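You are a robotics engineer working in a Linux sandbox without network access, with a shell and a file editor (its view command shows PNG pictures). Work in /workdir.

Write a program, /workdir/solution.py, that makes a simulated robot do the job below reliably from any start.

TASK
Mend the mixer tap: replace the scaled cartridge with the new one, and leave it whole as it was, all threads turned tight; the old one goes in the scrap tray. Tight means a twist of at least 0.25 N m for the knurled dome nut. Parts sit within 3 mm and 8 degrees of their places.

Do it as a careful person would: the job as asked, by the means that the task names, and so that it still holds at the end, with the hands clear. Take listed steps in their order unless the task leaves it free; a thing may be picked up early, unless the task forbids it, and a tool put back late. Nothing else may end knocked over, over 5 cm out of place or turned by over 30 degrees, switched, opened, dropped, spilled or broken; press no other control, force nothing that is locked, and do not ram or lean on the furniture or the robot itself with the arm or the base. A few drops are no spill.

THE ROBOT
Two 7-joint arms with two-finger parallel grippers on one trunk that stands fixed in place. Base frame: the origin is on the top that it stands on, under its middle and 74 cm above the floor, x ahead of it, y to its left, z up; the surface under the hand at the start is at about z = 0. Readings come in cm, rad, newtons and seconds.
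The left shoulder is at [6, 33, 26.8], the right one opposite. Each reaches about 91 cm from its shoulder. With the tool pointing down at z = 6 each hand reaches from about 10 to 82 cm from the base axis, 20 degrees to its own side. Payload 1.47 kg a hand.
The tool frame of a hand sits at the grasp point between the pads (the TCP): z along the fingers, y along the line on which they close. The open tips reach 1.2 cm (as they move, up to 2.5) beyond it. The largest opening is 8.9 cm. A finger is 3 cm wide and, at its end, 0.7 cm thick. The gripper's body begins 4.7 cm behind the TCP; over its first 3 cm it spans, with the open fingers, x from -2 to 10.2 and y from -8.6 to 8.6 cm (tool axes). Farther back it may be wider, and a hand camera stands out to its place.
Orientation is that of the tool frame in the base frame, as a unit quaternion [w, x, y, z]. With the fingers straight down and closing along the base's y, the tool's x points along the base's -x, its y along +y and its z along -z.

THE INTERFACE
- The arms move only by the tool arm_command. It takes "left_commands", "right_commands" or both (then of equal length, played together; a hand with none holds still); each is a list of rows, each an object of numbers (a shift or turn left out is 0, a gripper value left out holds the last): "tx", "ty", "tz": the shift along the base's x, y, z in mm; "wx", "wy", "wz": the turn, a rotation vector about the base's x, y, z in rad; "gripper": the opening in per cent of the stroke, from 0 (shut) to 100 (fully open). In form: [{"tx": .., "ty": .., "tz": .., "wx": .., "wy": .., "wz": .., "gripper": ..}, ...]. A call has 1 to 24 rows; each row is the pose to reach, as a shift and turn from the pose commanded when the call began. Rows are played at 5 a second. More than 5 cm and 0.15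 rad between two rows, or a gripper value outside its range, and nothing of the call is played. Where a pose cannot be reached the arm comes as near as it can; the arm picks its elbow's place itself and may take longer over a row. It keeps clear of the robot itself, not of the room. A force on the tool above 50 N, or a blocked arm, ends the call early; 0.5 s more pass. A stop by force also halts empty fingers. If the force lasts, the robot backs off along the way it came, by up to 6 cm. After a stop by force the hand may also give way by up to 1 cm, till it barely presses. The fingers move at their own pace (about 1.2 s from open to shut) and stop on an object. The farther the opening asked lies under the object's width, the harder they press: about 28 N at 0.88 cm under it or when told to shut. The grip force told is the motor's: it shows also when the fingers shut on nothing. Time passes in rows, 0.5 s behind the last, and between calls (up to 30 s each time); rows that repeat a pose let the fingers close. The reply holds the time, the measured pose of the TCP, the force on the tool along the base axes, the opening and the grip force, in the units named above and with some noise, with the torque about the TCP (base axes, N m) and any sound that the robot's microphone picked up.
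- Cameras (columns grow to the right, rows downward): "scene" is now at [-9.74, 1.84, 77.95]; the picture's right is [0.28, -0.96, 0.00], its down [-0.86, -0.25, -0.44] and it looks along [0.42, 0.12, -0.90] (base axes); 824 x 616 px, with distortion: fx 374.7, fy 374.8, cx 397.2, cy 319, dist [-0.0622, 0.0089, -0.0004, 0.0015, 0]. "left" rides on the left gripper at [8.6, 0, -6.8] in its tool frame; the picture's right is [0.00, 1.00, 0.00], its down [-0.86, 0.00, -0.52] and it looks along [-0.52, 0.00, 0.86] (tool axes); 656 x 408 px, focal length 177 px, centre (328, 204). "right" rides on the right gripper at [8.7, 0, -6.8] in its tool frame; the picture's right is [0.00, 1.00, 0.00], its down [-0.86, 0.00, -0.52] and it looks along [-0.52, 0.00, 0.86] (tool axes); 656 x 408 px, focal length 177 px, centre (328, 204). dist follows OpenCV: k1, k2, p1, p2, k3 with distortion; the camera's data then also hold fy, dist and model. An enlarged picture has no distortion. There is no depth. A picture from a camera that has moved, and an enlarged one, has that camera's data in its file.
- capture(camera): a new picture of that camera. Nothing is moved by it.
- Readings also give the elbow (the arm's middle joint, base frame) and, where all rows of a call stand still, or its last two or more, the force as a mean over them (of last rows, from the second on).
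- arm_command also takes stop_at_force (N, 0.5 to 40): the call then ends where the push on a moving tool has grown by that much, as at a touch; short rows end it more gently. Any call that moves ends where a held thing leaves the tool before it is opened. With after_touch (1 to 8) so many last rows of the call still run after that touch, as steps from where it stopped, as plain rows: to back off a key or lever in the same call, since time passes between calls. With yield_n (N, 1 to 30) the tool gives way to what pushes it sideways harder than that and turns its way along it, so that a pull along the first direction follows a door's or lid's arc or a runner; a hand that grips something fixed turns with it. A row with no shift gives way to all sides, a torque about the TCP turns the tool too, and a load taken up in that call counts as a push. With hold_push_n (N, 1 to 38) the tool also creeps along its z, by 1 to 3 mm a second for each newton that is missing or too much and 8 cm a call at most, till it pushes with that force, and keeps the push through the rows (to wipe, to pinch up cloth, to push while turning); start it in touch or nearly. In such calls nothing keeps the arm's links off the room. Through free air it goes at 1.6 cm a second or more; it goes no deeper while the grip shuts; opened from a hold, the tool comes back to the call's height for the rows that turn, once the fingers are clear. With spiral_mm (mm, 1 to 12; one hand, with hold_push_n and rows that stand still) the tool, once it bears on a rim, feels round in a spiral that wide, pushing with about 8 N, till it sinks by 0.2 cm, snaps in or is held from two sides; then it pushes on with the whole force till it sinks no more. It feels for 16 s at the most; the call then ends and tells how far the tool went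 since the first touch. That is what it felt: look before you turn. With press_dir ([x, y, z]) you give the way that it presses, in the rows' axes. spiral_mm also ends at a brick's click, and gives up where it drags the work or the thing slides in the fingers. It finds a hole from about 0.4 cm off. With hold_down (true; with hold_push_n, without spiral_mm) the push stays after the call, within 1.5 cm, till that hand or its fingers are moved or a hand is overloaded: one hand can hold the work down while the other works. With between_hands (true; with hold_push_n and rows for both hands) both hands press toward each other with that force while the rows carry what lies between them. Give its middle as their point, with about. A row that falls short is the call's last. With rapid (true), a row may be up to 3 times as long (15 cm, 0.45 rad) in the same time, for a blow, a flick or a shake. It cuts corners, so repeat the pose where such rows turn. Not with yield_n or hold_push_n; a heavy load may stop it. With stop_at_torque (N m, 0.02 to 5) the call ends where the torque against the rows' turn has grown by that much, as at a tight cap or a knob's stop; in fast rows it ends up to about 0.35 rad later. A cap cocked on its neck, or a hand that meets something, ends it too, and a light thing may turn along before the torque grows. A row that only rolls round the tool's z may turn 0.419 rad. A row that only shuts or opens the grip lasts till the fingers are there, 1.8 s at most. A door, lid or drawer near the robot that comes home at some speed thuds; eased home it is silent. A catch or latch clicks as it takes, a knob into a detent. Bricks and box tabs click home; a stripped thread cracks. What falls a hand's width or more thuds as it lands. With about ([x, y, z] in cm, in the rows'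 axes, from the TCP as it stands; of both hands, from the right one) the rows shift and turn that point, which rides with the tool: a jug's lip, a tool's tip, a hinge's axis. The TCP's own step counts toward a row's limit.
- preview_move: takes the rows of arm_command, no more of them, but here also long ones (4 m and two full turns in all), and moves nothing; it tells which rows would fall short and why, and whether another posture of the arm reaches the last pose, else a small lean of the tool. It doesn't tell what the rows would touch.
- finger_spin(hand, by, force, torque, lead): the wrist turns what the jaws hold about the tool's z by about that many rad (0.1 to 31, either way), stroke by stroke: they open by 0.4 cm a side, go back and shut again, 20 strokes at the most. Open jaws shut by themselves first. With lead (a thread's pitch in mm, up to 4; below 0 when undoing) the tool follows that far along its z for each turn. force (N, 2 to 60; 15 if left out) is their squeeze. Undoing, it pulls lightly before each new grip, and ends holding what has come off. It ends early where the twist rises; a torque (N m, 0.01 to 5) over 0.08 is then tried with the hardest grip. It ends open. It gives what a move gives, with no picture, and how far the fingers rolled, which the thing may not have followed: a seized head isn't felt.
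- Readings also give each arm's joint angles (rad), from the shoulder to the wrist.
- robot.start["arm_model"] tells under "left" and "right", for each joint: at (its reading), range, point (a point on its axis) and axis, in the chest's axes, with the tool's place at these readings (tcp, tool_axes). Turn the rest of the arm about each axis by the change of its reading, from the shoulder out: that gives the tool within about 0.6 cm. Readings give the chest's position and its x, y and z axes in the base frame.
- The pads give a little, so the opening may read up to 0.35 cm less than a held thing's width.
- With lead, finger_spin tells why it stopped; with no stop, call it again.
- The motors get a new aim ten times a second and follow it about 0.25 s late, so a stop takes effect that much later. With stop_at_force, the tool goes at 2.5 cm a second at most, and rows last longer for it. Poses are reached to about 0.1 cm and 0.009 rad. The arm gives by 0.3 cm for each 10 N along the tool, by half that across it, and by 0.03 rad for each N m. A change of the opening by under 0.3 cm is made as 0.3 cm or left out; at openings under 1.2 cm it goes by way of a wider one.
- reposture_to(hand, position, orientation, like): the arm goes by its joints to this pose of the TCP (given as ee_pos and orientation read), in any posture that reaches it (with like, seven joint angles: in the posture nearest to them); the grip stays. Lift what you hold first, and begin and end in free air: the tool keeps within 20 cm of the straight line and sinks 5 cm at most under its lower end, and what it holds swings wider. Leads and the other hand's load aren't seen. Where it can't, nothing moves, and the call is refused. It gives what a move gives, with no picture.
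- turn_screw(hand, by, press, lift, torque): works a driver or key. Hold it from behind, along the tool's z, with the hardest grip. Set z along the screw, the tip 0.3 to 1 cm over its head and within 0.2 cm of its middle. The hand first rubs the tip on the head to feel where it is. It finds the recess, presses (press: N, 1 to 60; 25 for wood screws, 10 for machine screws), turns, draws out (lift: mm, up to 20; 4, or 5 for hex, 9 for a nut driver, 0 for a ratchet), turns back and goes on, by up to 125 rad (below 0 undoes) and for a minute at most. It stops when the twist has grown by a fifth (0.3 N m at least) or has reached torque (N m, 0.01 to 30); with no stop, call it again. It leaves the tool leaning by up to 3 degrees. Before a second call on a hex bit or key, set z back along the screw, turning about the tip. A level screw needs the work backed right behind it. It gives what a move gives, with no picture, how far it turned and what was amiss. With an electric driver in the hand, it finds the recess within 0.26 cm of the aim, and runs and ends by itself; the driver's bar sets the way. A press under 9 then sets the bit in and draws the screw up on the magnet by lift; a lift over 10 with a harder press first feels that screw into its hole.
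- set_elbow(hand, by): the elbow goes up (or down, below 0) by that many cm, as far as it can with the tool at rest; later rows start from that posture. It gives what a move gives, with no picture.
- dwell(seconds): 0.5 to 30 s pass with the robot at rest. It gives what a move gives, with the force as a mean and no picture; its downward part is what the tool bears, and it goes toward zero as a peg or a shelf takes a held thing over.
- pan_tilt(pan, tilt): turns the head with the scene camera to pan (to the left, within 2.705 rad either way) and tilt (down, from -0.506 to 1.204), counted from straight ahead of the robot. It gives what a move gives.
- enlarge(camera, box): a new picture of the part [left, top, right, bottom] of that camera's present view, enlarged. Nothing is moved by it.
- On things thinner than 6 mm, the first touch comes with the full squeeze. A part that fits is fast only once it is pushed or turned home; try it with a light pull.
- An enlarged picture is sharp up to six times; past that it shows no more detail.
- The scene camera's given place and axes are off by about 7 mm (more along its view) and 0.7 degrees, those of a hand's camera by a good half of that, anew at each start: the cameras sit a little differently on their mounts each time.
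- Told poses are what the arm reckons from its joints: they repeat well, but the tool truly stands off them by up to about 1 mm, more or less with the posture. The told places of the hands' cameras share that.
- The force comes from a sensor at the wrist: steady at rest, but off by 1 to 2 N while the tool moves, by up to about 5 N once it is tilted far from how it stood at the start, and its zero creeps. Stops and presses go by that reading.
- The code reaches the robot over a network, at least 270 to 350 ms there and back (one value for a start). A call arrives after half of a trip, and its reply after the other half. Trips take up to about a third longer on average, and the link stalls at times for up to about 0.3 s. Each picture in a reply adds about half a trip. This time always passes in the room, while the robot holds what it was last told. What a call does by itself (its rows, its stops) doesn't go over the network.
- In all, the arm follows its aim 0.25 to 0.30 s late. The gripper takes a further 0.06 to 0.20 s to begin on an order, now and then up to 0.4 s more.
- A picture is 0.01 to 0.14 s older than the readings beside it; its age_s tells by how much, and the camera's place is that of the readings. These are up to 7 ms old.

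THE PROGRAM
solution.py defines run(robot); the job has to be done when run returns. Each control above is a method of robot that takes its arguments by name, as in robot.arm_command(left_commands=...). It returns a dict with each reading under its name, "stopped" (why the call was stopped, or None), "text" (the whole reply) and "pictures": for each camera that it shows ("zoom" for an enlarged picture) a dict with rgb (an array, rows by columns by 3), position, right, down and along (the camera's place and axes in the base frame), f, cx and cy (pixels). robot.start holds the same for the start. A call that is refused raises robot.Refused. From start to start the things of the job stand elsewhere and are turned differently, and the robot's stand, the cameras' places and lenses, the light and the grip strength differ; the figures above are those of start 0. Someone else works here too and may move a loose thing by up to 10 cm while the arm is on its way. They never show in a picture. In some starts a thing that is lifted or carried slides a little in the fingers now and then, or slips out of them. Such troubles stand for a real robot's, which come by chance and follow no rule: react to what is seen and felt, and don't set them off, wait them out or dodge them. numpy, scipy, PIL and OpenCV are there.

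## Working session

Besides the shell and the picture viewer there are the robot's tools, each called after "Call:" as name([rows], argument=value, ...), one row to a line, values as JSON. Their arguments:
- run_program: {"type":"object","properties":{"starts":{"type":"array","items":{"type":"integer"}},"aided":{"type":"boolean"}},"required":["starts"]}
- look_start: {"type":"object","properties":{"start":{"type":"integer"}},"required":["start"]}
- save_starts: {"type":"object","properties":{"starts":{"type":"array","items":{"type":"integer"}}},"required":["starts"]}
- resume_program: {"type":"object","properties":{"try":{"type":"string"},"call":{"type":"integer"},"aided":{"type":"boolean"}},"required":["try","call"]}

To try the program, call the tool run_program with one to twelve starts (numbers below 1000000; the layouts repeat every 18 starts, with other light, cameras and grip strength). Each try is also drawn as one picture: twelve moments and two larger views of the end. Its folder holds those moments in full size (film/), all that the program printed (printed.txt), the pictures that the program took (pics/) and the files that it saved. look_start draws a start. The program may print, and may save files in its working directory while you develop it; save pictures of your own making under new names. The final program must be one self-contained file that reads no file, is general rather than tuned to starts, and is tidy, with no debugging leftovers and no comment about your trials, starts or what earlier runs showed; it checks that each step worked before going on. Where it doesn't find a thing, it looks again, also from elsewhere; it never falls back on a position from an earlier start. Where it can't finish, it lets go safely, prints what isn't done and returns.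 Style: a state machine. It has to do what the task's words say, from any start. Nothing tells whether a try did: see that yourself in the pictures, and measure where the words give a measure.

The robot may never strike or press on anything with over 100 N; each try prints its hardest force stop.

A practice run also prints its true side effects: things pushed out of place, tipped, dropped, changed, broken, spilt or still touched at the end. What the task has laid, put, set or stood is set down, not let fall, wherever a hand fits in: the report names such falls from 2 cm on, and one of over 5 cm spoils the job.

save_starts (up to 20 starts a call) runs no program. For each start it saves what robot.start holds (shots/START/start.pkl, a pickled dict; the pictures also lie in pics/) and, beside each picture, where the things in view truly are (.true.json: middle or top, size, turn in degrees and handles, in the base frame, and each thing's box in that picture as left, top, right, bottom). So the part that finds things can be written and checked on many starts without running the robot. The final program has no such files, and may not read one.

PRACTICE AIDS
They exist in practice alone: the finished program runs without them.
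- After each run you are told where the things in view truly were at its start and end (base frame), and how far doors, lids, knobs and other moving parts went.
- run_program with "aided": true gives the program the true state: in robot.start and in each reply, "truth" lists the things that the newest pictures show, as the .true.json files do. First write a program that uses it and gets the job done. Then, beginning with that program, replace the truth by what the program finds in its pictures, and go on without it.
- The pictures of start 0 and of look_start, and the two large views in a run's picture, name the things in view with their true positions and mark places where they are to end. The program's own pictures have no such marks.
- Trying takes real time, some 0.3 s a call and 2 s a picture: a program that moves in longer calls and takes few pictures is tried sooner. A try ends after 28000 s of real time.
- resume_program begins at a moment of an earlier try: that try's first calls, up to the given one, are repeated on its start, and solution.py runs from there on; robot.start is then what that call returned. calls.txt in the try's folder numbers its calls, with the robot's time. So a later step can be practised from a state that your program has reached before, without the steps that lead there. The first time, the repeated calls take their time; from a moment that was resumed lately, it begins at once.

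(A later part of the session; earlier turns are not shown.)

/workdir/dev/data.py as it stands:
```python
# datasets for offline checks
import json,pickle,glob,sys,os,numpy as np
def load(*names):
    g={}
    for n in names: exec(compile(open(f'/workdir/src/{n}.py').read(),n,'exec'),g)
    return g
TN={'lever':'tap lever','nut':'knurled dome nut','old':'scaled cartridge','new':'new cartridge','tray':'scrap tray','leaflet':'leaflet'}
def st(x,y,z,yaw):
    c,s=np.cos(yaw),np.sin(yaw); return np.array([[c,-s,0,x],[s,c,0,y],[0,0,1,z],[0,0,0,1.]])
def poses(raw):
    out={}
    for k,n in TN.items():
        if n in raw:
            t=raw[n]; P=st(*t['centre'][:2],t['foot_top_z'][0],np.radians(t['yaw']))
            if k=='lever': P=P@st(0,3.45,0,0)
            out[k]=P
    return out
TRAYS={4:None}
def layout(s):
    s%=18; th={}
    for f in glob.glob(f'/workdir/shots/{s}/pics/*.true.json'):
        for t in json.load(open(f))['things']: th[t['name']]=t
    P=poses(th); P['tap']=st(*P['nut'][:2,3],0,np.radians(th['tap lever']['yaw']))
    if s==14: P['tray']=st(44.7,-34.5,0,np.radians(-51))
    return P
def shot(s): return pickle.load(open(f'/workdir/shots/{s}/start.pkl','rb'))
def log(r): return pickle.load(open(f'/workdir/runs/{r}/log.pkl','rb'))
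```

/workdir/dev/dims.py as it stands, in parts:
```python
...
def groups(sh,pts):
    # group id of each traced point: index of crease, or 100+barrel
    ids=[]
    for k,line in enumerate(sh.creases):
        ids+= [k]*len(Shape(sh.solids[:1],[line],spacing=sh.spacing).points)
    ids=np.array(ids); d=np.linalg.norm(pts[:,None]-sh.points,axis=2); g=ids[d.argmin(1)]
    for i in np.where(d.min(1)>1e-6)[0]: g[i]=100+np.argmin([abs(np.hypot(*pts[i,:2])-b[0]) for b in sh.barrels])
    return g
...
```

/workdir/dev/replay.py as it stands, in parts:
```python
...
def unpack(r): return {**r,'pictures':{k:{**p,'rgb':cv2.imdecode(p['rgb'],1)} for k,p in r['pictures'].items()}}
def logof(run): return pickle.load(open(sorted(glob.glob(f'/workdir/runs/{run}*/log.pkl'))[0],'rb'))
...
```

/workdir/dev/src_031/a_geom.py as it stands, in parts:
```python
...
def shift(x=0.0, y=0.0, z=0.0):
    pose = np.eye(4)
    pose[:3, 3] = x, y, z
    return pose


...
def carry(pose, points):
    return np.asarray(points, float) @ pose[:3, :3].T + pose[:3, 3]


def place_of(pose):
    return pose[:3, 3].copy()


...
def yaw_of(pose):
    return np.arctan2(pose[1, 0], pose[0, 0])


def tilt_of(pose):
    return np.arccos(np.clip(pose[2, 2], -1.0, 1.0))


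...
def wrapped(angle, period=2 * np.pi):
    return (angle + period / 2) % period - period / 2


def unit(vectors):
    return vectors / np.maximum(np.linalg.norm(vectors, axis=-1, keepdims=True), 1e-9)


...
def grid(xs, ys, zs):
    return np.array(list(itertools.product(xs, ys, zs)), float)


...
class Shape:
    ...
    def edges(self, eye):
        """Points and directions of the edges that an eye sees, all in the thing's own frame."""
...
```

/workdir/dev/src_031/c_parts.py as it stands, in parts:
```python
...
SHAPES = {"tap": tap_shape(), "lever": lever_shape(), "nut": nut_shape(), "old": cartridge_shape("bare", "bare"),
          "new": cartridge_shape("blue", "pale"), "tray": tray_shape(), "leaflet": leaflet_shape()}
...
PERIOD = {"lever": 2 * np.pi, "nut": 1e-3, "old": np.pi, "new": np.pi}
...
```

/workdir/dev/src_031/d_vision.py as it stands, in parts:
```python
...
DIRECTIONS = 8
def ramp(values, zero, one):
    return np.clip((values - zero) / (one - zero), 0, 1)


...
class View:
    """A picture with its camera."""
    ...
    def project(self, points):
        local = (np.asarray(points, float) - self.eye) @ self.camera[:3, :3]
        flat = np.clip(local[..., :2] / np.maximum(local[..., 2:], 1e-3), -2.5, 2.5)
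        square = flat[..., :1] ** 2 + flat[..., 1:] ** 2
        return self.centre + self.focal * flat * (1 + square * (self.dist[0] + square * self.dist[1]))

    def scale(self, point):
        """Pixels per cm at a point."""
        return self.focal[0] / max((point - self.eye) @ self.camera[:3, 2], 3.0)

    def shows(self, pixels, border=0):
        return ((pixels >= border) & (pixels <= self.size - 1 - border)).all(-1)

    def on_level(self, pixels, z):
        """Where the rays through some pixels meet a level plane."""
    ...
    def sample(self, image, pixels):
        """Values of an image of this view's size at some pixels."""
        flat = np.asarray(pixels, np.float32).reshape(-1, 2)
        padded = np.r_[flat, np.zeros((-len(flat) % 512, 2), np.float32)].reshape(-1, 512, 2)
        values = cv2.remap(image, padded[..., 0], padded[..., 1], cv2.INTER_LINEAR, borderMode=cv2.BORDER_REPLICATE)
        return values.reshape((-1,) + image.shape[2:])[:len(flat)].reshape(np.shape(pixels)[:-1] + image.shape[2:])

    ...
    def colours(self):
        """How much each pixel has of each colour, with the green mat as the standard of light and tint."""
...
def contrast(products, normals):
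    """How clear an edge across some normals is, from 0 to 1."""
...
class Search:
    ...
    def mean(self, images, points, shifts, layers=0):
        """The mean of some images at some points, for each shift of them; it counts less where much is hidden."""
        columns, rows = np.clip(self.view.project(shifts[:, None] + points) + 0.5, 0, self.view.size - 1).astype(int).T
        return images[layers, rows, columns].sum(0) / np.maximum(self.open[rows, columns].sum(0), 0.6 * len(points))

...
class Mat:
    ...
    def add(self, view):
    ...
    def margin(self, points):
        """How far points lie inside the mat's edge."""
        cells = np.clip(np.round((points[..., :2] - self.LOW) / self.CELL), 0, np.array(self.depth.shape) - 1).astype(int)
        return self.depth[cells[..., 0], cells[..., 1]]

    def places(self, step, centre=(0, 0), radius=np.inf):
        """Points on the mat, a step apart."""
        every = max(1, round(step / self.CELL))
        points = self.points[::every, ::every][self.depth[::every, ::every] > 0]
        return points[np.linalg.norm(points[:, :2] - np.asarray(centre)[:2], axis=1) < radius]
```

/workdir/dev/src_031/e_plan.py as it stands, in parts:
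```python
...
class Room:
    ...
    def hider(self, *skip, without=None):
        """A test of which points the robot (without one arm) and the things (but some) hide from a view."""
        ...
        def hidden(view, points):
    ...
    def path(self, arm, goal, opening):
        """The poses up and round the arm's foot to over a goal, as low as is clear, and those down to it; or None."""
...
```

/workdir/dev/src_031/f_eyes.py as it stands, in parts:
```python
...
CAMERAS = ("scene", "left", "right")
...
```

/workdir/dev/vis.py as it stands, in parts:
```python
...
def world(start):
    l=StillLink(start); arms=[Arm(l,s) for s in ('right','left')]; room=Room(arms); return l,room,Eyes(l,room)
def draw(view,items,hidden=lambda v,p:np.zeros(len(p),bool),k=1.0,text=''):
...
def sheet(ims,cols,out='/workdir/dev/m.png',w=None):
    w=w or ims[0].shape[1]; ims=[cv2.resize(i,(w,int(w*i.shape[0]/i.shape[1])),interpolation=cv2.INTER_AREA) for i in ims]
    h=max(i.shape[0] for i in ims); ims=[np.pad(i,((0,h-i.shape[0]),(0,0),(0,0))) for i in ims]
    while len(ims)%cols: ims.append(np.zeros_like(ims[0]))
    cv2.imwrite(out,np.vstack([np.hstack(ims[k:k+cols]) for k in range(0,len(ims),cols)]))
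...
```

View /workdir/runs/031_start202/film.png

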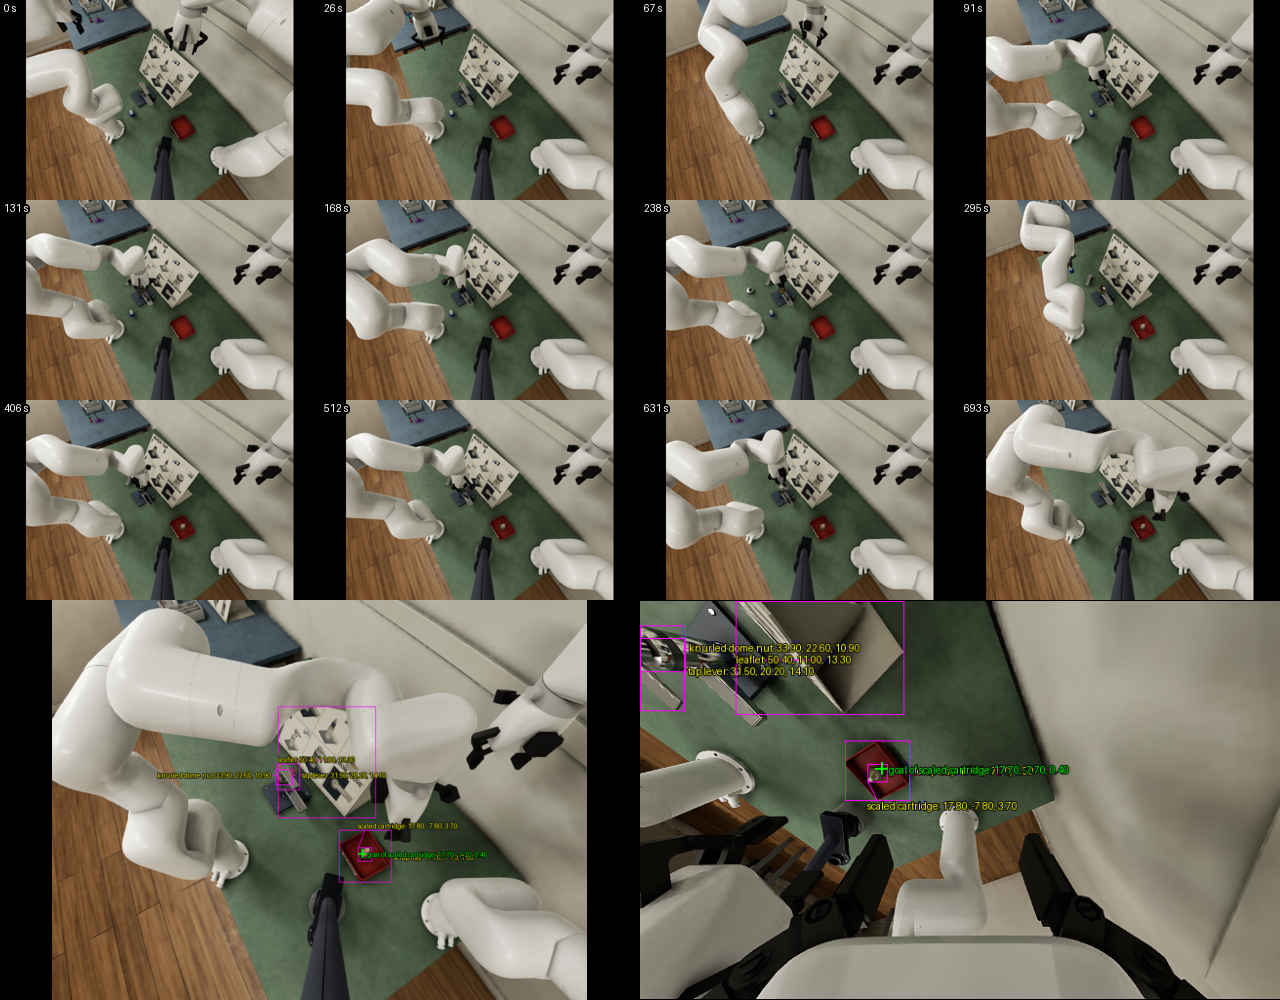

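```bash
cd /workdir/dev; cat replay.py vis.py q9.py ed.py pr.sh; for d in ../runs/030_*; do echo $d; grep -E "DROP|VIEWS|RECOVERED|FAILED" $d/printed.txt | cut -c1-170; done
```

```text
# replays a logged run through the present sources: replay.py RUN [last call]
import sys,pickle,glob,cv2,numpy as np
def unpack(r): return {**r,'pictures':{k:{**p,'rgb':cv2.imdecode(p['rgb'],1)} for k,p in r['pictures'].items()}}
def logof(run): return pickle.load(open(sorted(glob.glob(f'/workdir/runs/{run}*/log.pkl'))[0],'rb'))
class Stop(BaseException): pass
class Replay:
    class Refused(Exception): pass
    def __init__(s,run,last=10**9): s.log=logof(run); s.start=unpack(s.log[0][2]); s.i=0; s.last=last
    def __getattr__(s,name):
        def f(**a):
            if name=='reposture_to' and s.log[s.i+1][0]!=name: return unpack([e for e in s.log[:s.i+1] if 'left_ee_pos' in e[2]][-1][2])
            s.i+=1
            while s.i<len(s.log) and s.log[s.i][0]=='reposture_to'!=name: s.i+=1
            if s.i<len(s.log)-3 and s.log[s.i][0]!=name:
                for k in (1,2):
                    if s.log[s.i+k][0]==name: s.i+=k; break
                else:
                    if name=='arm_command': s.i-=1; return unpack([e for e in s.log[:s.i+1] if 'left_ee_pos' in e[2]][-1][2])
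            if s.i>=min(len(s.log),s.last): raise Stop('end')
            if s.log[s.i][0]!=name: raise Stop(f'call {s.i}: {name} instead of {s.log[s.i][0]}')
            return unpack(s.log[s.i][2])
        return f
def program(hooks=True):
    g={}
    for f in sorted(glob.glob('/workdir/src/*.py'))+['/workdir/dev/hooks.py']*hooks: exec(compile(open(f).read(),f,'exec'),g)
    return g
def go(g,run,last=10**9):
    r=Replay(run,last)
    if 'note' in g: g['note'](r.start); g['LOG'].clear(); g['LOG'].append(None)
    job=g['Job'](r)
    try: job.run()
    except Stop as e: print('stop:',e)
    return job,r
if __name__=='__main__': go(program(),sys.argv[1],*map(int,sys.argv[2:]))
import sys,time; sys.path.insert(0,'/workdir/dev')
from data import *
globals().update(load(*[os.path.basename(f)[:-3] for f in sorted(glob.glob('/workdir/src/*.py'))]))
np.set_printoptions(precision=2,suppress=True,linewidth=190,legacy='1.25')
class StillLink:
    def __init__(s,start): s.now=start; s.pictures=dict(start['pictures']); s.sounds=[]
def world(start):
    l=StillLink(start); arms=[Arm(l,s) for s in ('right','left')]; room=Room(arms); return l,room,Eyes(l,room)
def draw(view,items,hidden=lambda v,p:np.zeros(len(p),bool),k=1.0,text=''):
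    im=cv2.resize(np.ascontiguousarray(view.rgb[...,::-1]),None,fx=k,fy=k,interpolation=cv2.INTER_CUBIC)
    for n,P in items:
        sh=SHAPES[n] if isinstance(n,str) else n
        p,t=sh.edges(carry(inverse(P),view.eye)); p=carry(P,p); t=t@P[:3,:3].T
        if not len(p): continue
        ok=~hidden(view,p)
        for u in view.project(p[ok]): cv2.circle(im,tuple(np.round(((u+.5)*k-.5)*16).astype(int).clip(-30000,30000)),int(16*1.2),(0,255,255),-1,cv2.LINE_AA,4)
    cv2.putText(im,text,(3,16),cv2.FONT_HERSHEY_SIMPLEX,0.6,(255,0,255),2)
    return im
def sheet(ims,cols,out='/workdir/dev/m.png',w=None):
    w=w or ims[0].shape[1]; ims=[cv2.resize(i,(w,int(w*i.shape[0]/i.shape[1])),interpolation=cv2.INTER_AREA) for i in ims]
    h=max(i.shape[0] for i in ims); ims=[np.pad(i,((0,h-i.shape[0]),(0,0),(0,0))) for i in ims]
    while len(ims)%cols: ims.append(np.zeros_like(ims[0]))
    cv2.imwrite(out,np.vstack([np.hstack(ims[k:k+cols]) for k in range(0,len(ims),cols)]))
def err(n,P,T):
    d=min((inverse(T)@P@turn(z=a) for a in ALIKE_TURNS.get(n,[0,np.pi] if n=='tray' else [0])),key=lambda d:np.linalg.norm(rotvec_of(d)))
    return f"{carry(P,SHAPES[n].middle)-carry(T,SHAPES[n].middle)}{np.degrees(rotvec_of(d)).round(0)}"
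# q9.py RUN:name[:first] ... : the most detailed pictures of a part after its last drop
from vis import *
import replay,re
TN={'lever':'tap lever','nut':'knurled dome nut','old':'scaled cartridge','new':'new cartridge'}
ims=[]; N=int(sys.argv[1])
for arg in sys.argv[2:]:
    run,name=arg.split(':')[:2]; L=replay.logof(run); first=int(re.findall(r'\[(\d+) t\d+\] DROP',open(f'/workdir/runs/{run}/printed.txt').read())[-1])-2; c=[]
    for i,(n,a,r) in enumerate(L):
        t=[x for x in r.get('truth',[]) if x['name']==TN[name]]
        if i>=first and t and n in('enlarge','capture'):
            v=View(next(iter(replay.unpack(r)['pictures'].values()))); p=np.array(t[0]['centre']); u=v.project(p[None])[0]; s=v.scale(p)
            if v.shows(u[None],3*s)[0]: c.append((min(s,30),i,a['camera'],v,u,s))
    got=[]
    for _,i,cam,v,u,s in sorted(c,key=lambda x:-x[0]):
        if all(np.linalg.norm(v.eye-e)>6 for e in got) and len(got)<N:
            got.append(v.eye); k=300/(16*s); M=np.array([[k,0,150-k*u[0]],[0,k,150-k*u[1]]]); im=cv2.warpAffine(v.rgb[...,::-1].copy(),M,(300,300),flags=cv2.INTER_CUBIC)
            cv2.putText(im,f'{run[4:]} {i} {cam[0]} {s:.0f}',(3,16),cv2.FONT_HERSHEY_SIMPLEX,0.55,(255,0,255),2); ims.append(im)
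    ims+=[np.zeros((300,300,3),np.uint8)]*(N-len(got))
sheet(ims,6 if N in(2,3,6) else N)
def sub(f,a,b):
    f=f if '/' in f else [x for x in __import__('glob').glob('/workdir/src/*.py') if x.split('/')[-1].startswith(f)][0]
    s=open(f).read(); assert s.count(a)==1,(f,a,s.count(a)); open(f,'w').write(s.replace(a,b))
def between(f,a,b,new):
    f=f if '/' in f else [x for x in __import__('glob').glob('/workdir/src/*.py') if x.split('/')[-1].startswith(f)][0]
    s=open(f).read(); assert s.count(a)==1,(f,a,s.count(a)); i=s.index(a); j=s.index(b,i+len(a)) if b else len(s); open(f,'w').write(s[:i]+new+s[j:])
#!/bin/sh
# pr.sh RUNDIR [grep pattern]
grep -v '^$' /workdir/runs/$1/printed.txt | sed -e 's/stopped in row \([0-9]*\) ([a-z]* hand): /row \1: /' -e 's/the force on the tool changed by as much as was asked.*tool got/TOUCH/' -e 's/; the commanded pose is now the measured one//' -e 's/arm_command //' -e 's/ \[\] / /' | grep -E "${2:-.}" | cut -c1-200
../runs/030_start1
[144 t251] DROP old [-1.76 -1.49 13.4 ] -> [-2.26 -9.83  1.7 ] (90, [0.0, 3.5], 73)
[165 t283] VIEWS 144 165
[245 t401] FAILED old
../runs/030_start11
[67 t100] DROP lever [ 4.99  1.06 17.59] -> [ 4.23 15.61  1.  ] (22, [-2.6, 4.6], -151)
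[85 t134] RECOVERED lever
[94 t152] DROP lever [ 0.04  1.82 16.94] -> [17.45 -3.11  4.5 ] (90, [-0.8, 9.7], -53)
[182 t284] FAILED lever
../runs/030_start12
[58 t91] DROP lever [-3.68 -3.1  16.91] -> [-13.37  -0.87   1.3 ] (176, [-0.8, 3.4], 67)
[320 t486] RECOVERED lever
[330 t506] DROP lever [-2.22 -1.91 16.82] -> [-54.14 -67.13 -72.7 ] (176, [-74.8, -70.6], -95)
../runs/030_start13
[60 t91] DROP lever [ 1.32  2.45 17.7 ] -> [ 8.12 -0.19  2.2 ] (164, [-1.0, 5.3], -223)
[81 t121] VIEWS 60 81
../runs/030_start16
[60 t93] DROP lever [-3.06  3.15 17.29] -> [-4.57 14.55  1.3 ] (176, [-0.8, 3.4], 22)
[176 t223] FAILED lever
../runs/030_start17
[127 t222] DROP nut [ 2.59 -2.76 17.16] -> [ 19.93 -12.5    1.3 ] (180, [0.0, 2.6], 96)
[397 t685] RECOVERED nut
[406 t699] DROP nut [ 1.25 -2.76 16.38] -> [ 21.44 -17.99   2.7 ] (41, [-0.7, 6.1], 51)
../runs/030_start2
[59 t92] DROP lever [ 0.91  3.54 17.28] -> [ 6.21 13.77  1.3 ] (176, [-0.8, 3.4], -24)
[148 t245] RECOVERED lever
[158 t263] DROP lever [ 0.34  0.51 18.05] -> [17.7  -8.44  1.3 ] (176, [-0.8, 3.4], -176)
[197 t326] RECOVERED lever
[206 t342] DROP lever [-1.82 -0.06 16.14] -> [-11.7   -9.72   1.3 ] (176, [-0.8, 3.4], -101)
[297 t483] FAILED lever
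../runs/030_start3
[129 t213] DROP nut [-4.47 -2.48 17.02] -> [-29.9  -11.59   2.6 ] (112, [-1.2, 6.3], 149)
../runs/030_start4
[70 t104] DROP lever [ 0.52  1.86 17.91] -> [ 5.09 12.05  1.7 ] (0, [0.0, 3.4], 179)
[90 t136] RECOVERED lever
[100 t155] DROP lever [-0.81 -2.61 17.78] -> [-15.29 -26.25   1.6 ] (90, [-0.8, 4.0], -101)
../runs/030_start6
[55 t90] DROP lever [ 0.2   0.04 17.06] -> [  6.63 -11.63   1.6 ] (90, [-0.8, 4.0], -55)
../runs/030_start8
[148 t255] DROP old [-0.78 -5.4  13.66] -> [ 9.69 -3.87  1.7 ] (90, [-0.9, 4.4], -129)
[169 t287] VIEWS 148 169
[266 t433] RECOVERED old
[276 t449] DROP old [ 1.5  -0.01 14.94] -> [ 1.51 -0.01 14.  ] (0, [10.7, 17.2], 193)
[297 t482] VIEWS 276 297
../runs/030_start9
[57 t88] DROP lever [ 3.24  0.54 18.35] -> [22.61 -5.13  1.7 ] (0, [0.0, 3.4], 57)
[74 t114] RECOVERED lever
[82 t126] DROP lever [-4.78 -2.68 16.05] -> [  1.44 -12.91   1.6 ] (90, [-0.8, 4.0], 128)
[102 t152] VIEWS 82 102
[178 t261] FAILED lever
```

```bash
cd /workdir/dev; python q9.py 4 030_start4:lever 030_start9:lever 030_start11:lever 030_start13:lever; python - <<'E'
import replay
L=replay.logof('030_start13')
print([t for t in L[70][2].get('truth',[]) or L[69][2].get('truth',[]) or L[68][2].get('truth',[]) or L[67][2].get('truth',[]) if 'lever' in t['name']])
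E
```

```text
[{'name': 'tap lever', 'centre': [25.7, -2.8, 2.2], 'size': [3.8, 10.7, 3.4], 'yaw': -178.0, 'tilt': 164, 'foot_top_z': [-1.0, 5.3]}]
```

View /workdir/dev/m.png

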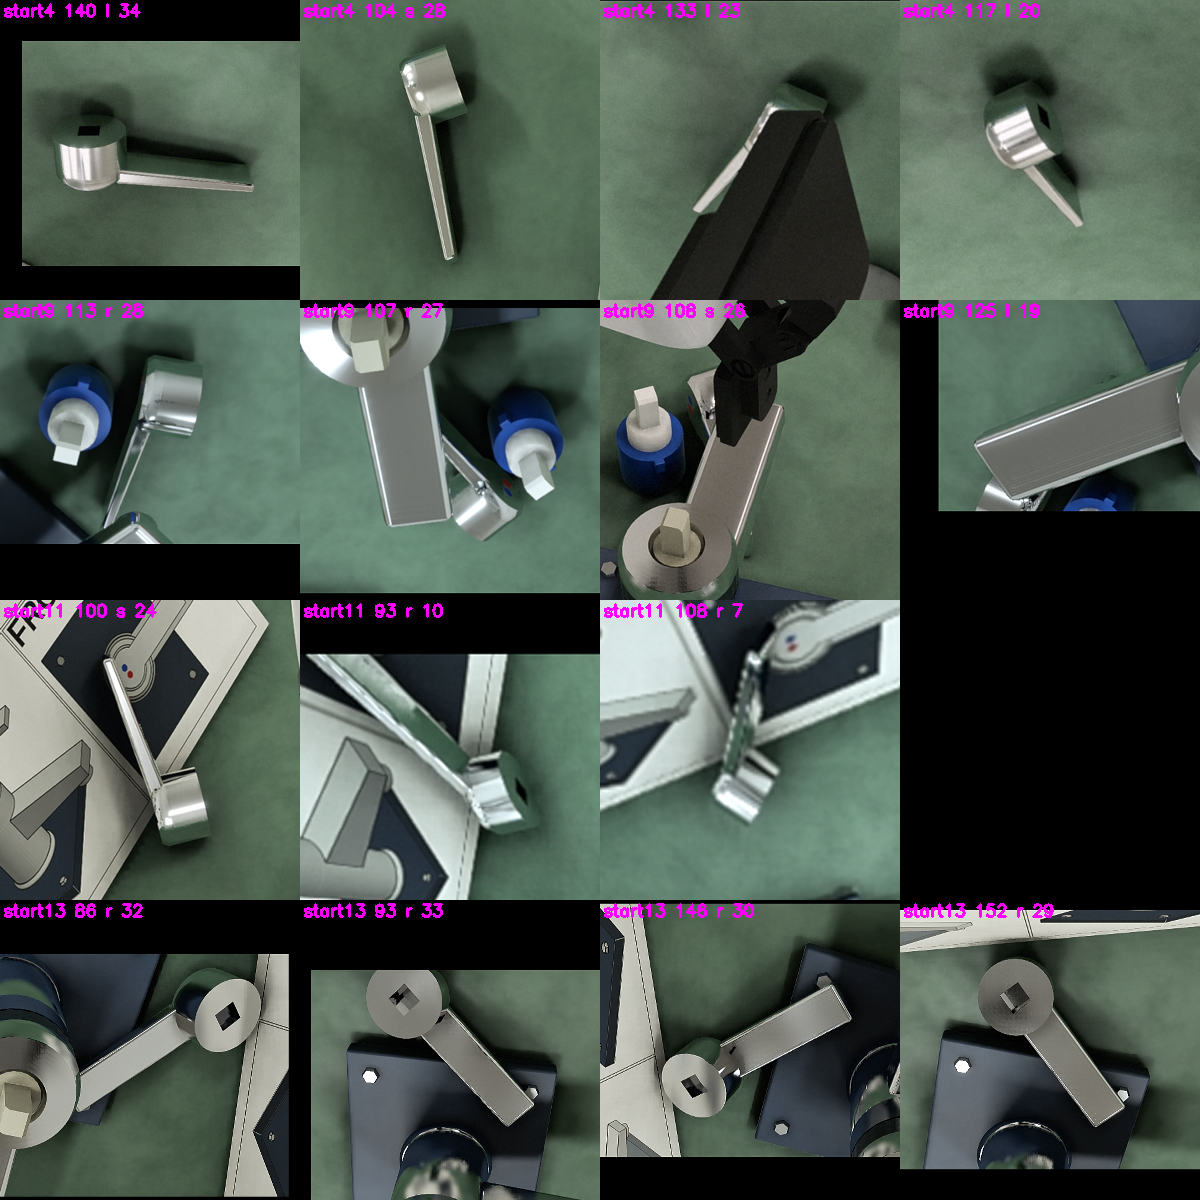

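```bash
cd /workdir/dev; cat k5.py k4.py; ls ../runs | grep -E "^0(2[2-9]|30)" | tr '\n' ' '; du -sh ../runs; df -h /workdir | tail -1; free -g | head -2
```

```text
# k5.py RUN idx.. : draws the examined sighting at these log indexes
from vis import *
import replay
L=replay.logof(sys.argv[1]); S=pickle.load(open(glob.glob(f'/workdir/runs/{sys.argv[1]}*/seen.pkl')[0],'rb'))
def state(i):
    kind,n,args,poses,held,corr,pics=max((s for s in S if s[1]<i and s[0]!='seek'),key=lambda s:s[1])
    l,room,eyes=world(replay.unpack(L[0][2])); l.now=[e[2] for e in L[:n] if 'left_ee_pos' in e[2]][-1]
    room.poses=dict(poses); eyes.corrections=dict(corr)
    for a in room.arms: a.held,h=held[a.side]; a.hold=h and Grip(*h)
    for c in CAMERAS: room.mat.add(View(replay.unpack(L[0][2])['pictures'][c]))
    l.call=lambda name,**k: replay.unpack(L[i-1][2])
    l.pictures={c:replay.unpack([e[2] for e in L[:i] if c in e[2]['pictures']][-1])['pictures'][c] for c in CAMERAS}
    return kind,args,room,eyes,list(replay.unpack(L[i-1][2])['pictures'].values())[0]
if __name__=='__main__':
    ims=[]
    for i in map(int,sys.argv[2:]):
        kind,args,room,eyes,pic=state(i)
        if kind=='examine':
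            n,c,g=args; s=eyes.examine(n,c,g); v=View(pic,eyes.corrections[c]); print(i,n,c,s.merit,place_of(s.pose))
            ims.append(draw(v,[(n,s.pose)]+[(k,p) for k,p in room.poses.items() if k=='leaflet'],room.hider(n,'leaflet'),text=f'{i} {n} {c} {s.merit:.2f}'))
        else:
            arm=eyes.arms[args[0]]; ok=eyes.measure_load(arm); v=View(pic,eyes.corrections[arm.side]); ims.append(draw(v,[(arm.held,arm.load_pose)],room.hider(arm.held),text=f'{i} load {ok}'))
    sheet(ims,min(3,len(ims)),w=620)
from replay import *
np.set_printoptions(precision=2,suppress=True,linewidth=190,legacy='1.25')
L=logof(sys.argv[1]); side=sys.argv[2]
for i in range(int(sys.argv[3]),int(sys.argv[4])):
    n,a,r=L[i]
    if side+'_joint angles' in r:
        rows=a.get(side+'_commands')
        print(i,n[:5],f"t{r['t']:.1f}",rows and (len(rows),{k:round(v,2) for k,v in rows[-1].items() if abs(v)>.005 or k=='gripper'}),r[side+'_joint angles'],r[side+'_ee_pos'],r[side+'_elbow'])
022_start0 022_start10 022_start11 022_start12 022_start14 022_start23 022_start3 022_start4 022_start6 022_start7 022_start8 022_start9 023_start0 023_start11 023_start14 023_start18 023_start32 023_start36 023_start41 023_start47 024_start0 025_start0 025_start18 025_start20 025_start28 026_start12 026_start18 026_start3 026_start5 026_start7 026_start9 027_start10 027_start15 027_start6 027_start7 029_start108 029_start109 029_start112 029_start113 029_start114 029_start116 029_start118 029_start120 029_start121 029_start122 029_start123 029_start124 030_start1 030_start11 030_start12 030_start13 030_start16 030_start17 030_start2 030_start3 030_start4 030_start6 030_start8 030_start9 4.9G	../runs
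/dev/vda        252G  6.6G   75G   9% /
               total        used        free      shared  buff/cache   available
Mem:               3           0           3           0           0           3
```

```bash
cd /workdir/dev; mkdir -p cases; cat > cases.py <<'E'
# cases.py RUN... : saves, for each rest of a toppled or lodged part, the calibrated views of it (cases/*.pkl)
from vis import *
import replay
TN={'lever':'tap lever','nut':'knurled dome nut','old':'scaled cartridge','new':'new cartridge'}
def load_case(f):
    c=pickle.load(open(f,'rb')); l,room,eyes=world(replay.unpack(c['start']))
    for cam in CAMERAS: room.mat.add(View(l.pictures[cam]))
    for s in c['shots']:
        l.now=s['now']; room.poses={k:p for k,p in s['poses'].items() if k!=c['name']}
        s['view']=View({**s['pic'],'rgb':cv2.imdecode(s['pic']['rgb'],1)},s['corr']); s['hidden']=room.hider()
    c.update(room=room,eyes=eyes,link=l); return c
def spread_out(shots,n=4,gap=6):
    got=[]
    for s in sorted(shots,key=lambda s:-min(s['scale'],25)*s['free']):
        if s['free']>0.3 and len(got)<n and all(np.linalg.norm(s['view'].eye-g['view'].eye)>gap for g in got): got.append(s)
    return got
if __name__=='__main__':
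  for run in sys.argv[1:]:
    d=f'/workdir/runs/{run}'
    if not os.path.exists(d+'/seen.pkl'): continue
    L=replay.logof(run+'/..'+'/'+run+'/.') if 0 else pickle.load(open(d+'/log.pkl','rb')); S=pickle.load(open(d+'/seen.pkl','rb')); groups={}; now=L[0][2]
    l,room,eyes=world(replay.unpack(L[0][2]))
    for i,(n,a,r) in enumerate(L):
        if 'left_ee_pos' in r and n not in('capture','enlarge','preview_move'): now=r
        if n not in('capture','enlarge') or a['camera']=='scene': continue
        rec=min(S,key=lambda s:abs(s[1]-i)); corr=rec[5][a['camera']]
        if np.allclose(corr,np.eye(4)) or any(h[0] for h in rec[4].values()) or 'tap' not in rec[3]: continue
        for name,tn in TN.items():
            t=next((x for x in r.get('truth',[]) if x['name']==tn),None)
            if not t or t['centre'][2]<0: continue
            aside=np.hypot(*(np.array(t['centre'])-place_of(rec[3]['tap']))[:2])
            if t.get('tilt',0)<4 and not (name in('old','new') and 0.6<aside<4) and not (name not in rec[3] and t['foot_top_z'][0]<3 and 'ALL' in os.environ): continue
            pic=next(iter(r['pictures'].values())); v=View({**pic,'rgb':cv2.imdecode(pic['rgb'],1)},corr); p=np.array(t['centre'])
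            l.now=now; room.poses={k:q for k,q in rec[3].items() if k!=name}; pts=p+grid((-1.5,0,1.5),(-1.5,0,1.5),[0.5])
            free=(v.shows(v.project(pts),2*v.scale(p))&~room.hider()(v,pts)).mean()
            key=(name,tuple(np.round(p/0.7).astype(int)),round(t['yaw']/10))
            groups.setdefault(key,dict(name=name,truth=t,run=run,first=i,start=L[0][2],shots=[]))['shots'].append(dict(i=i,pic=pic,corr=corr,now={k:x for k,x in now.items() if k not in('pictures','truth')},poses=dict(rec[3]),scale=v.scale(p),free=free,wide=n=='capture',view=v))
    for c in groups.values():
        best=spread_out(c['shots'])
        if len(best)<2: continue
        print(run,c['first'],c['name'],c['truth']['centre'],c['truth'].get('tilt'),len(c['shots']),[round(s['scale']) for s in best])
        for s in c['shots']: del s['view']
        pickle.dump(c,open(f"cases/{run}_{c['first']:04d}_{c['name']}.pkl",'wb'))
E
python cases.py $(ls ../runs | grep -E "^0(2[2-79]|30)") 2>&1 | tail -70
```

```text
022_start14 297 lever [18.7, 4.7, 1.0] 22 140 [30, 27, 45, 44]
026_start18 303 old [24.0, 22.7, 2.9] 90 4 [33, 36]
026_start3 208 new [16.5, 27.7, 1.7] 90 4 [42, 34]
026_start7 59 lever [45.8, 23.6, 1.3] 176 25 [35, 36, 20, 27]
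026_start7 180 new [24.1, 25.5, 1.7] 90 9 [37, 39, 22]
026_start7 242 new [14.0, 30.7, 1.7] 90 6 [32, 22, 20]
026_start9 356 lever [14.0, -14.9, 1.3] 176 23 [34, 44]
027_start15 184 new [31.8, -26.7, 2.1] 83 8 [58, 35, 55]
027_start15 300 new [31.4, -26.8, 1.7] 90 29 [37, 34, 35, 34]
027_start7 79 lever [34.3, 46.3, 1.0] 22 4 [35, 28, 27]
027_start7 143 lever [48.8, 41.2, 1.3] 176 4 [26, 28, 31]
027_start7 226 new [36.1, 39.4, 1.7] 90 5 [39, 36, 38, 41]
027_start7 442 new [61.6, 49.1, 2.1] 83 4 [38, 36, 37]
029_start114 53 lever [22.0, -11.1, 11.7] 61 75 [36, 32, 26, 21]
030_start1 143 old [25.4, 17.2, 1.7] 90 9 [30, 35, 17, 6]
030_start11 66 lever [25.9, -8.6, 1.0] 22 5 [35, 29, 32]
030_start11 93 lever [48.5, -12.4, 4.5] 90 10 [11, 7]
030_start12 57 lever [9.7, -5.9, 1.3] 176 5 [39, 34, 31]
030_start12 91 lever [31.2, 6.4, 1.3] 176 5 [26, 34, 32]
030_start12 122 lever [23.2, 11.1, 1.3] 176 16 [28, 32]
030_start12 200 lever [23.5, 11.7, 1.3] 176 3 [28, 32]
030_start13 59 lever [25.7, -2.8, 2.2] 164 23 [32, 33, 30, 29]
030_start16 59 lever [33.9, 29.0, 1.3] 176 5 [29, 33, 28]
030_start16 96 lever [44.0, 13.1, 1.3] 176 2 [28, 33]
030_start17 126 nut [37.9, -2.5, 1.3] 180 10 [40, 35, 51, 28]
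030_start17 192 nut [47.7, 30.3, 1.3] 180 5 [44, 35, 51]
030_start17 226 nut [48.3, 29.7, 1.3] 180 5 [43, 35, 51]
030_start17 260 nut [49.3, 29.3, 1.3] 180 5 [40, 35, 51]
030_start17 295 nut [48.9, 29.3, 1.3] 180 5 [43, 35, 51]
030_start17 333 nut [47.3, 29.2, 1.3] 180 5 [45, 35, 51]
030_start17 405 nut [39.4, -8.0, 2.7] 41 15 [7, 4]
030_start2 58 lever [24.3, 28.8, 1.3] 176 5 [29, 28, 24]
030_start2 91 lever [33.4, 23.0, 1.3] 176 5 [32, 34]
030_start2 125 lever [33.8, 13.9, 1.0] 22 6 [32, 28, 28]
030_start2 157 lever [35.8, 6.6, 1.3] 176 5 [30, 33, 43]
030_start2 187 lever [33.8, 13.8, 1.0] 22 2 [29, 37]
030_start3 128 nut [-6.9, 3.4, 2.6] 112 13 [35, 28, 6, 4]
030_start4 99 lever [4.7, 14.6, 1.6] 90 19 [34, 20, 23, 7]
030_start6 54 lever [32.7, -11.9, 1.6] 90 18 [27, 35, 33, 25]
030_start8 147 old [38.1, 13.1, 1.7] 90 11 [28, 35, 39, 17]
030_start8 206 old [44.3, 46.8, 1.7] 90 3 [36, 41]
030_start8 230 old [44.4, 44.9, 1.7] 90 2 [33, 45]
030_start8 275 old [35.0, 21.6, 14.0] 0 17 [46, 39, 39, 39]
030_start9 81 lever [44.1, -30.8, 1.6] 90 9 [29, 27, 16, 17]
```

```bash
cd /workdir/dev; cat > g5.py <<'E'
from cases import *
def distance(s,p): return np.min([x.distance(p) for x in s.solids],axis=0)
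def outward(s,p): return unit(np.column_stack([distance(s,p+d)-distance(s,p-d) for d in 0.12*np.eye(3)]))
STEP=0.55
def skin(s):
    p=grid(*(np.arange(lo-0.2,hi+STEP,STEP) for lo,hi in zip(s.corners.min(0),s.corners.max(0))))
    p=p[np.abs(distance(s,p))<STEP/2]; n=outward(s,p); return p-n*distance(s,p)[:,None],n
class Clues:
    def __init__(s,view,hidden,mat,colour):
        s.view,s.hidden=view,hidden
        columns,rows=np.meshgrid(*(np.arange(1.5,size,4) for size in view.size))
        ground=view.on_level(np.c_[columns.ravel(),rows.ravel()],1.5)
        covered=(hidden(view,ground)|(mat.margin(ground)==0)).reshape(rows.shape)
        s.open=cv2.resize(cv2.erode(1-covered.astype(np.float32),np.ones((3,3))),tuple(view.size)); s.open[[0,-1]]=s.open[:,[0,-1]]=0
        s.odd=(2*np.maximum(view.colours['bare'],view.colours[colour])-1)*s.open
        angles=np.arange(DIRECTIONS)*np.pi/DIRECTIONS
        s.edges=np.float32([contrast(view.gradients,n) for n in np.c_[np.cos(angles),np.sin(angles)]]); s.edges[:,[0,-1]]=s.edges[:,:,[0,-1]]=0
class Swarm:
    def __init__(s,name,clues,centre):
        s.shape=sh=SHAPES[name]; s.clues=clues; s.centre=centre; s.mirror=name in('lever','nut')
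        s.skin,s.facing=skin(sh); s.skin=s.skin-sh.middle
        k=np.linspace(0,len(sh.points)-1,90).astype(int); s.points,s.tangents,s.sides=sh.points[k]-sh.middle,sh.tangents[k],outward(sh,sh.points[k])
    def blur(s,slack):
        s.maps=[]
        for c in s.clues:
            w=slack*c.view.scale(s.centre); k=2*int(w)+1
            s.maps.append((cv2.GaussianBlur(c.odd,(0,0),max(w,0.5)),np.array([cv2.GaussianBlur(cv2.dilate(e,np.ones((k,k),np.uint8)),(0,0),max(w/2,0.5)) for e in c.edges])))
    def terms(s,R,t,every=1,edges=True):
        A=E=0
        for c,(odd,edge) in zip(s.clues,s.maps):
            v=c.view; towards=unit(v.eye-t); local=np.einsum('nij,ni->nj',R,towards); up=R[:,2]
            def pix(p): return v.project(p@R.transpose(0,2,1)+t[:,None])
            def look(u): return np.clip(u+0.5,0,v.size-1).astype(int).transpose(2,0,1)
            n=s.facing[::every]; f=local@n.T; w=np.maximum(f,0)
            if s.mirror: w=w*ramp(2*f*(up@n.T)-towards[:,2:],-0.15,0.15)
            x,y=look(pix(s.skin[::every])); A=A+(w*odd[y,x]).sum(1)*4/len(n)
            if edges:
                w=ramp(local@s.sides.T,-0.3,0.1)*(ramp(up@s.sides.T,-0.5,0) if s.mirror else 1)
                u=pix(s.points); d=pix(s.points+0.01*s.tangents)-u
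                layer=np.round(np.arctan2(-d[...,0],d[...,1])/np.pi*DIRECTIONS).astype(int)%DIRECTIONS
                x,y=look(u); E=E+(w*edge[layer,y,x]).sum(1)/np.maximum(w.sum(1),25)
        return A/len(s.clues),E/len(s.clues)
    def score(s,R,t,every=1,edges=True):
        out=[]
        for k in range(0,len(R),1000):
            A,E=s.terms(R[k:k+1000],t[k:k+1000],every,edges); low=(R[k:k+1000,2]@s.skin.T).min(1)+t[k:k+1000,2]
            out.append(A+WE*E+np.minimum(low+0.2,0)*0.3)
        return np.concatenate(out)
    def run(s,places,rng):
        N=12000; R=Rotation.random(N,random_state=1).as_matrix()
        t=places[rng.integers(len(places),size=N)]-np.einsum('nij,nj->ni',R,s.skin[rng.integers(len(s.skin),size=N)])*0.7
        s.blur(0.8); sc=s.score(R,t,4,False)
        for keep,slack,rounds in ((300,0.6,2),(100,0.35,3),(30,0.18,4),(8,0.08,5),(3,0.04,4)):
            o=np.argsort(-sc)[:keep]; R,t=R[o],t[o]; s.blur(slack); M=int(np.clip(3000/keep,12,120))
            for _ in range(rounds):
                size=rng.uniform(0.2,1.5,(keep,M,1))*slack; size[:,0]=0
                R2=R[:,None]@Rotation.from_rotvec((rng.normal(size=(keep,M,3))*size/s.gyr()).reshape(-1,3)).as_matrix().reshape(keep,M,3,3)
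                t2=t[:,None]+rng.normal(size=(keep,M,3))*size
                sc=s.score(R2.reshape(-1,3,3),t2.reshape(-1,3),2 if slack>0.3 else 1).reshape(keep,M); b=sc.argmax(1); i=np.arange(keep)
                R,t,sc=R2[i,b],t2[i,b],sc[i,b]
        b=sc.argmax(); P=shift(*t[b]); P[:3,:3]=R[b]
        return P@shift(*-s.shape.middle),[float(x[0]) for x in s.terms(R[b:b+1],t[b:b+1])]
    def gyr(s): return np.sqrt((s.skin**2).sum(1).mean()-(s.skin**2).mean(0))
WE=1.0
def likely(clues,centre,r=7):
    p=grid(np.arange(-r,r,0.5)+centre[0],np.arange(-r,r,0.5)+centre[1],np.arange(0.5,19,0.5))
    e=sum(c.view.sample(cv2.GaussianBlur(c.odd,(0,0),0.5*c.view.scale(centre)),c.view.project(p)) for c in clues)
    return p[np.argsort(-e)[:200]]
if __name__=='__main__':
    ims=[]; rng=np.random.default_rng(0)
    for f in [f for a in sys.argv[1:] for f in sorted(glob.glob(f'cases/*{a}*.pkl'))]:
        c=load_case(f); name=c['name']; T=c['truth']; shots=spread_out(c['shots']); t0=time.time()
        clues=[Clues(s['view'],s['hidden'],c['room'].mat,SHAPES[name].spots[0][0]) for s in shots]
        centre=np.array(T['centre'])+np.r_[rng.uniform(-2,2,2),0]
        P,(A,E)=Swarm(name,clues,centre).run(likely(clues,centre),rng)
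        d=carry(P,SHAPES[name].middle)-T['centre']; dt=np.degrees(tilt_of(P))-T.get('tilt',0); dy=np.degrees(wrapped(yaw_of(P)-np.radians(T['yaw']),PERIOD[name]))
        bad=np.abs(d).max()>0.4 or abs(dt)>10
        print(f"{f[6:-4]:26} n{len(shots)} tilt {T.get('tilt')} A {A:.2f} E {E:.2f} d {d} dtilt {dt:.0f} dyaw {dy:.0f} {time.time()-t0:.0f}s",'BAD' if bad else '',flush=True)
        if bad or len(sys.argv)>2:
            for k in clues[:3]:
                v=k.view; im=draw(v,[(name,P)],k.hidden); im[...,2]=np.where(k.odd>0.3,np.maximum(im[...,2],230),im[...,2]); u=v.project(np.array([T['centre']]))[0]; z=300/(16*v.scale(np.array(T['centre'])))
                im=cv2.warpAffine(im,np.array([[z,0,150-z*u[0]],[0,z,150-z*u[1]]]),(300,300)); cv2.putText(im,f[6:-4],(3,16),0,0.5,(255,0,255),1); ims.append(im)
            ims+=[np.zeros((300,300,3),np.uint8)]*(3-len(clues[:3]))
    if ims: sheet(ims[:24],6)
E
timeout 560 python g5.py 0
```

```text
022_start14_0297_lever     n4 tilt 22 A 0.61 E 0.72 d [-0.08 -0.04 -0.12] dtilt 1 dyaw 0 5s 
026_start18_0303_old       n2 tilt 90 A 0.94 E 0.39 d [-2.02 -0.29  0.27] dtilt -87 dyaw 32 2s BAD
026_start3_0208_new        n2 tilt 90 A 1.05 E 0.22 d [ 0.81 -0.53  1.76] dtilt -70 dyaw -85 2s BAD
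026_start7_0059_lever      n4 tilt 176 A 0.86 E 0.79 d [-0.05  0.11 -0.04] dtilt 0 dyaw 0 4s 
026_start7_0180_new        n3 tilt 90 A 0.98 E 0.53 d [-0.06  0.02  0.14] dtilt -2 dyaw -13 3s 
026_start7_0242_new        n3 tilt 90 A 0.75 E 0.49 d [-0.01  0.33 -0.06] dtilt -1 dyaw -1 3s 
026_start9_0356_lever      n2 tilt 176 A 0.63 E 0.73 d [ 0.12 -0.08  0.01] dtilt -1 dyaw -0 2s 
027_start15_0184_new       n3 tilt 83 A 0.94 E 0.65 d [ 0.04  0.07 -0.05] dtilt -1 dyaw -3 4s 
027_start15_0300_new       n4 tilt 90 A 0.91 E 0.50 d [0.07 0.18 0.07] dtilt -4 dyaw -3 4s 
027_start7_0079_lever      n3 tilt 22 A 0.63 E 0.69 d [-0.14  0.08  0.02] dtilt 1 dyaw 0 4s 
027_start7_0143_lever      n3 tilt 176 A 0.86 E 0.80 d [-0.09  0.03  0.09] dtilt -0 dyaw 0 4s 
027_start7_0226_new        n4 tilt 90 A 0.78 E 0.52 d [-0.11  0.04  0.05] dtilt -3 dyaw -3 4s 
027_start7_0442_new        n3 tilt 83 A 0.89 E 0.26 d [ 1.8  -0.32  1.22] dtilt -73 dyaw 41 3s BAD
029_start114_0053_lever    n4 tilt 61 A 0.21 E 0.60 d [-0.    0.03  0.03] dtilt 0 dyaw -1 5s 
030_start11_0066_lever     n3 tilt 22 A 0.63 E 0.77 d [ 0.1  -0.05 -0.1 ] dtilt 0 dyaw -1 4s 
030_start11_0093_lever     n2 tilt 90 A 0.00 E 0.66 d [2.45 1.62 0.51] dtilt -7 dyaw 53 2s BAD
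030_start12_0057_lever     n3 tilt 176 A 0.72 E 0.82 d [0.17 0.02 0.01] dtilt -0 dyaw -0 3s 
030_start12_0091_lever     n3 tilt 176 A 0.80 E 0.78 d [ 0.18  0.06 -0.03] dtilt 1 dyaw -0 4s 
030_start12_0122_lever     n2 tilt 176 A 0.43 E 0.53 d [ 0.1   0.03 -0.03] dtilt -0 dyaw 0 2s 
030_start12_0200_lever     n2 tilt 176 A 0.23 E 0.54 d [0.52 1.61 0.37] dtilt -158 dyaw -177 3s BAD
030_start13_0059_lever     n4 tilt 164 A 0.57 E 0.83 d [0.04 0.12 0.04] dtilt 1 dyaw -0 5s 
030_start16_0059_lever     n3 tilt 176 A 0.94 E 0.82 d [-0.1  -0.16 -0.02] dtilt -0 dyaw -0 4s 
030_start16_0096_lever     n2 tilt 176 A 0.77 E 0.81 d [ 0.01 -0.22 -0.06] dtilt 1 dyaw 1 3s 
030_start17_0126_nut       n4 tilt 180 A 0.22 E 0.77 d [-0.02  0.02 -0.05] dtilt -0 dyaw 0 5s 
030_start17_0192_nut       n3 tilt 180 A 0.42 E 0.51 d [ 0.17 -0.21  0.21] dtilt -174 dyaw 0 4s BAD
030_start17_0226_nut       n3 tilt 180 A 0.36 E 0.54 d [0.21 0.09 0.39] dtilt -176 dyaw -0 4s BAD
030_start17_0260_nut       n3 tilt 180 A 0.36 E 0.52 d [0.13 0.08 0.45] dtilt -176 dyaw 0 4s BAD
030_start17_0295_nut       n3 tilt 180 A 0.37 E 0.50 d [0.16 0.06 0.31] dtilt -177 dyaw -0 4s BAD
030_start17_0333_nut       n3 tilt 180 A 0.36 E 0.55 d [ 0.21 -0.09  0.28] dtilt -176 dyaw 0 4s BAD
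030_start17_0405_nut       n2 tilt 41 A 0.00 E 0.57 d [-0.13 -0.04  0.  ] dtilt 1 dyaw -0 2s 
030_start1_0143_old        n4 tilt 90 A 0.31 E 0.35 d [0.07 0.12 0.75] dtilt -9 dyaw 1 4s BAD
030_start2_0058_lever      n3 tilt 176 A 0.96 E 0.82 d [ 0.07 -0.08 -0.12] dtilt -0 dyaw -0 4s 
030_start2_0091_lever      n2 tilt 176 A 0.86 E 0.77 d [ 0.2 -0.1 -0.2] dtilt 0 dyaw -0 2s 
030_start2_0125_lever      n3 tilt 22 A 0.63 E 0.70 d [ 0.14 -0.01 -0.08] dtilt 0 dyaw 0 4s 
030_start2_0157_lever      n3 tilt 176 A 0.68 E 0.60 d [ 0.08  0.05 -0.16] dtilt 0 dyaw -1 4s 
030_start2_0187_lever      n2 tilt 22 A 0.64 E 0.63 d [ 0.27 -0.08  0.28] dtilt 155 dyaw -179 3s BAD
030_start3_0128_nut        n4 tilt 112 A 0.14 E 0.45 d [-0.22 -0.22  0.46] dtilt -51 dyaw 0 5s BAD
030_start4_0099_lever      n4 tilt 90 A 0.34 E 0.67 d [ 0.1  -0.15 -0.09] dtilt 0 dyaw -5 4s 
030_start6_0054_lever      n4 tilt 90 A 0.30 E 0.64 d [-0.04  0.04 -0.06] dtilt -1 dyaw -6 5s 
030_start8_0147_old        n4 tilt 90 A 0.88 E 0.24 d [ 0.09 -1.19  1.44] dtilt -87 dyaw 51 4s BAD
030_start8_0206_old        n2 tilt 90 A 0.65 E 0.29 d [1.58 0.58 1.63] dtilt -84 dyaw -76 3s BAD
030_start8_0230_old        n2 tilt 90 A 0.55 E 0.49 d [-0.12 -0.14  0.26] dtilt -5 dyaw -2 2s 
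030_start8_0275_old        n4 tilt 0 A 0.63 E 0.52 d [-0.04  0.02 -0.1 ] dtilt 0 dyaw 0 5s 
030_start9_0081_lever      n4 tilt 90 A 0.35 E 0.52 d [-0.01 -0.11  0.04] dtilt 0 dyaw -7 5s 
```

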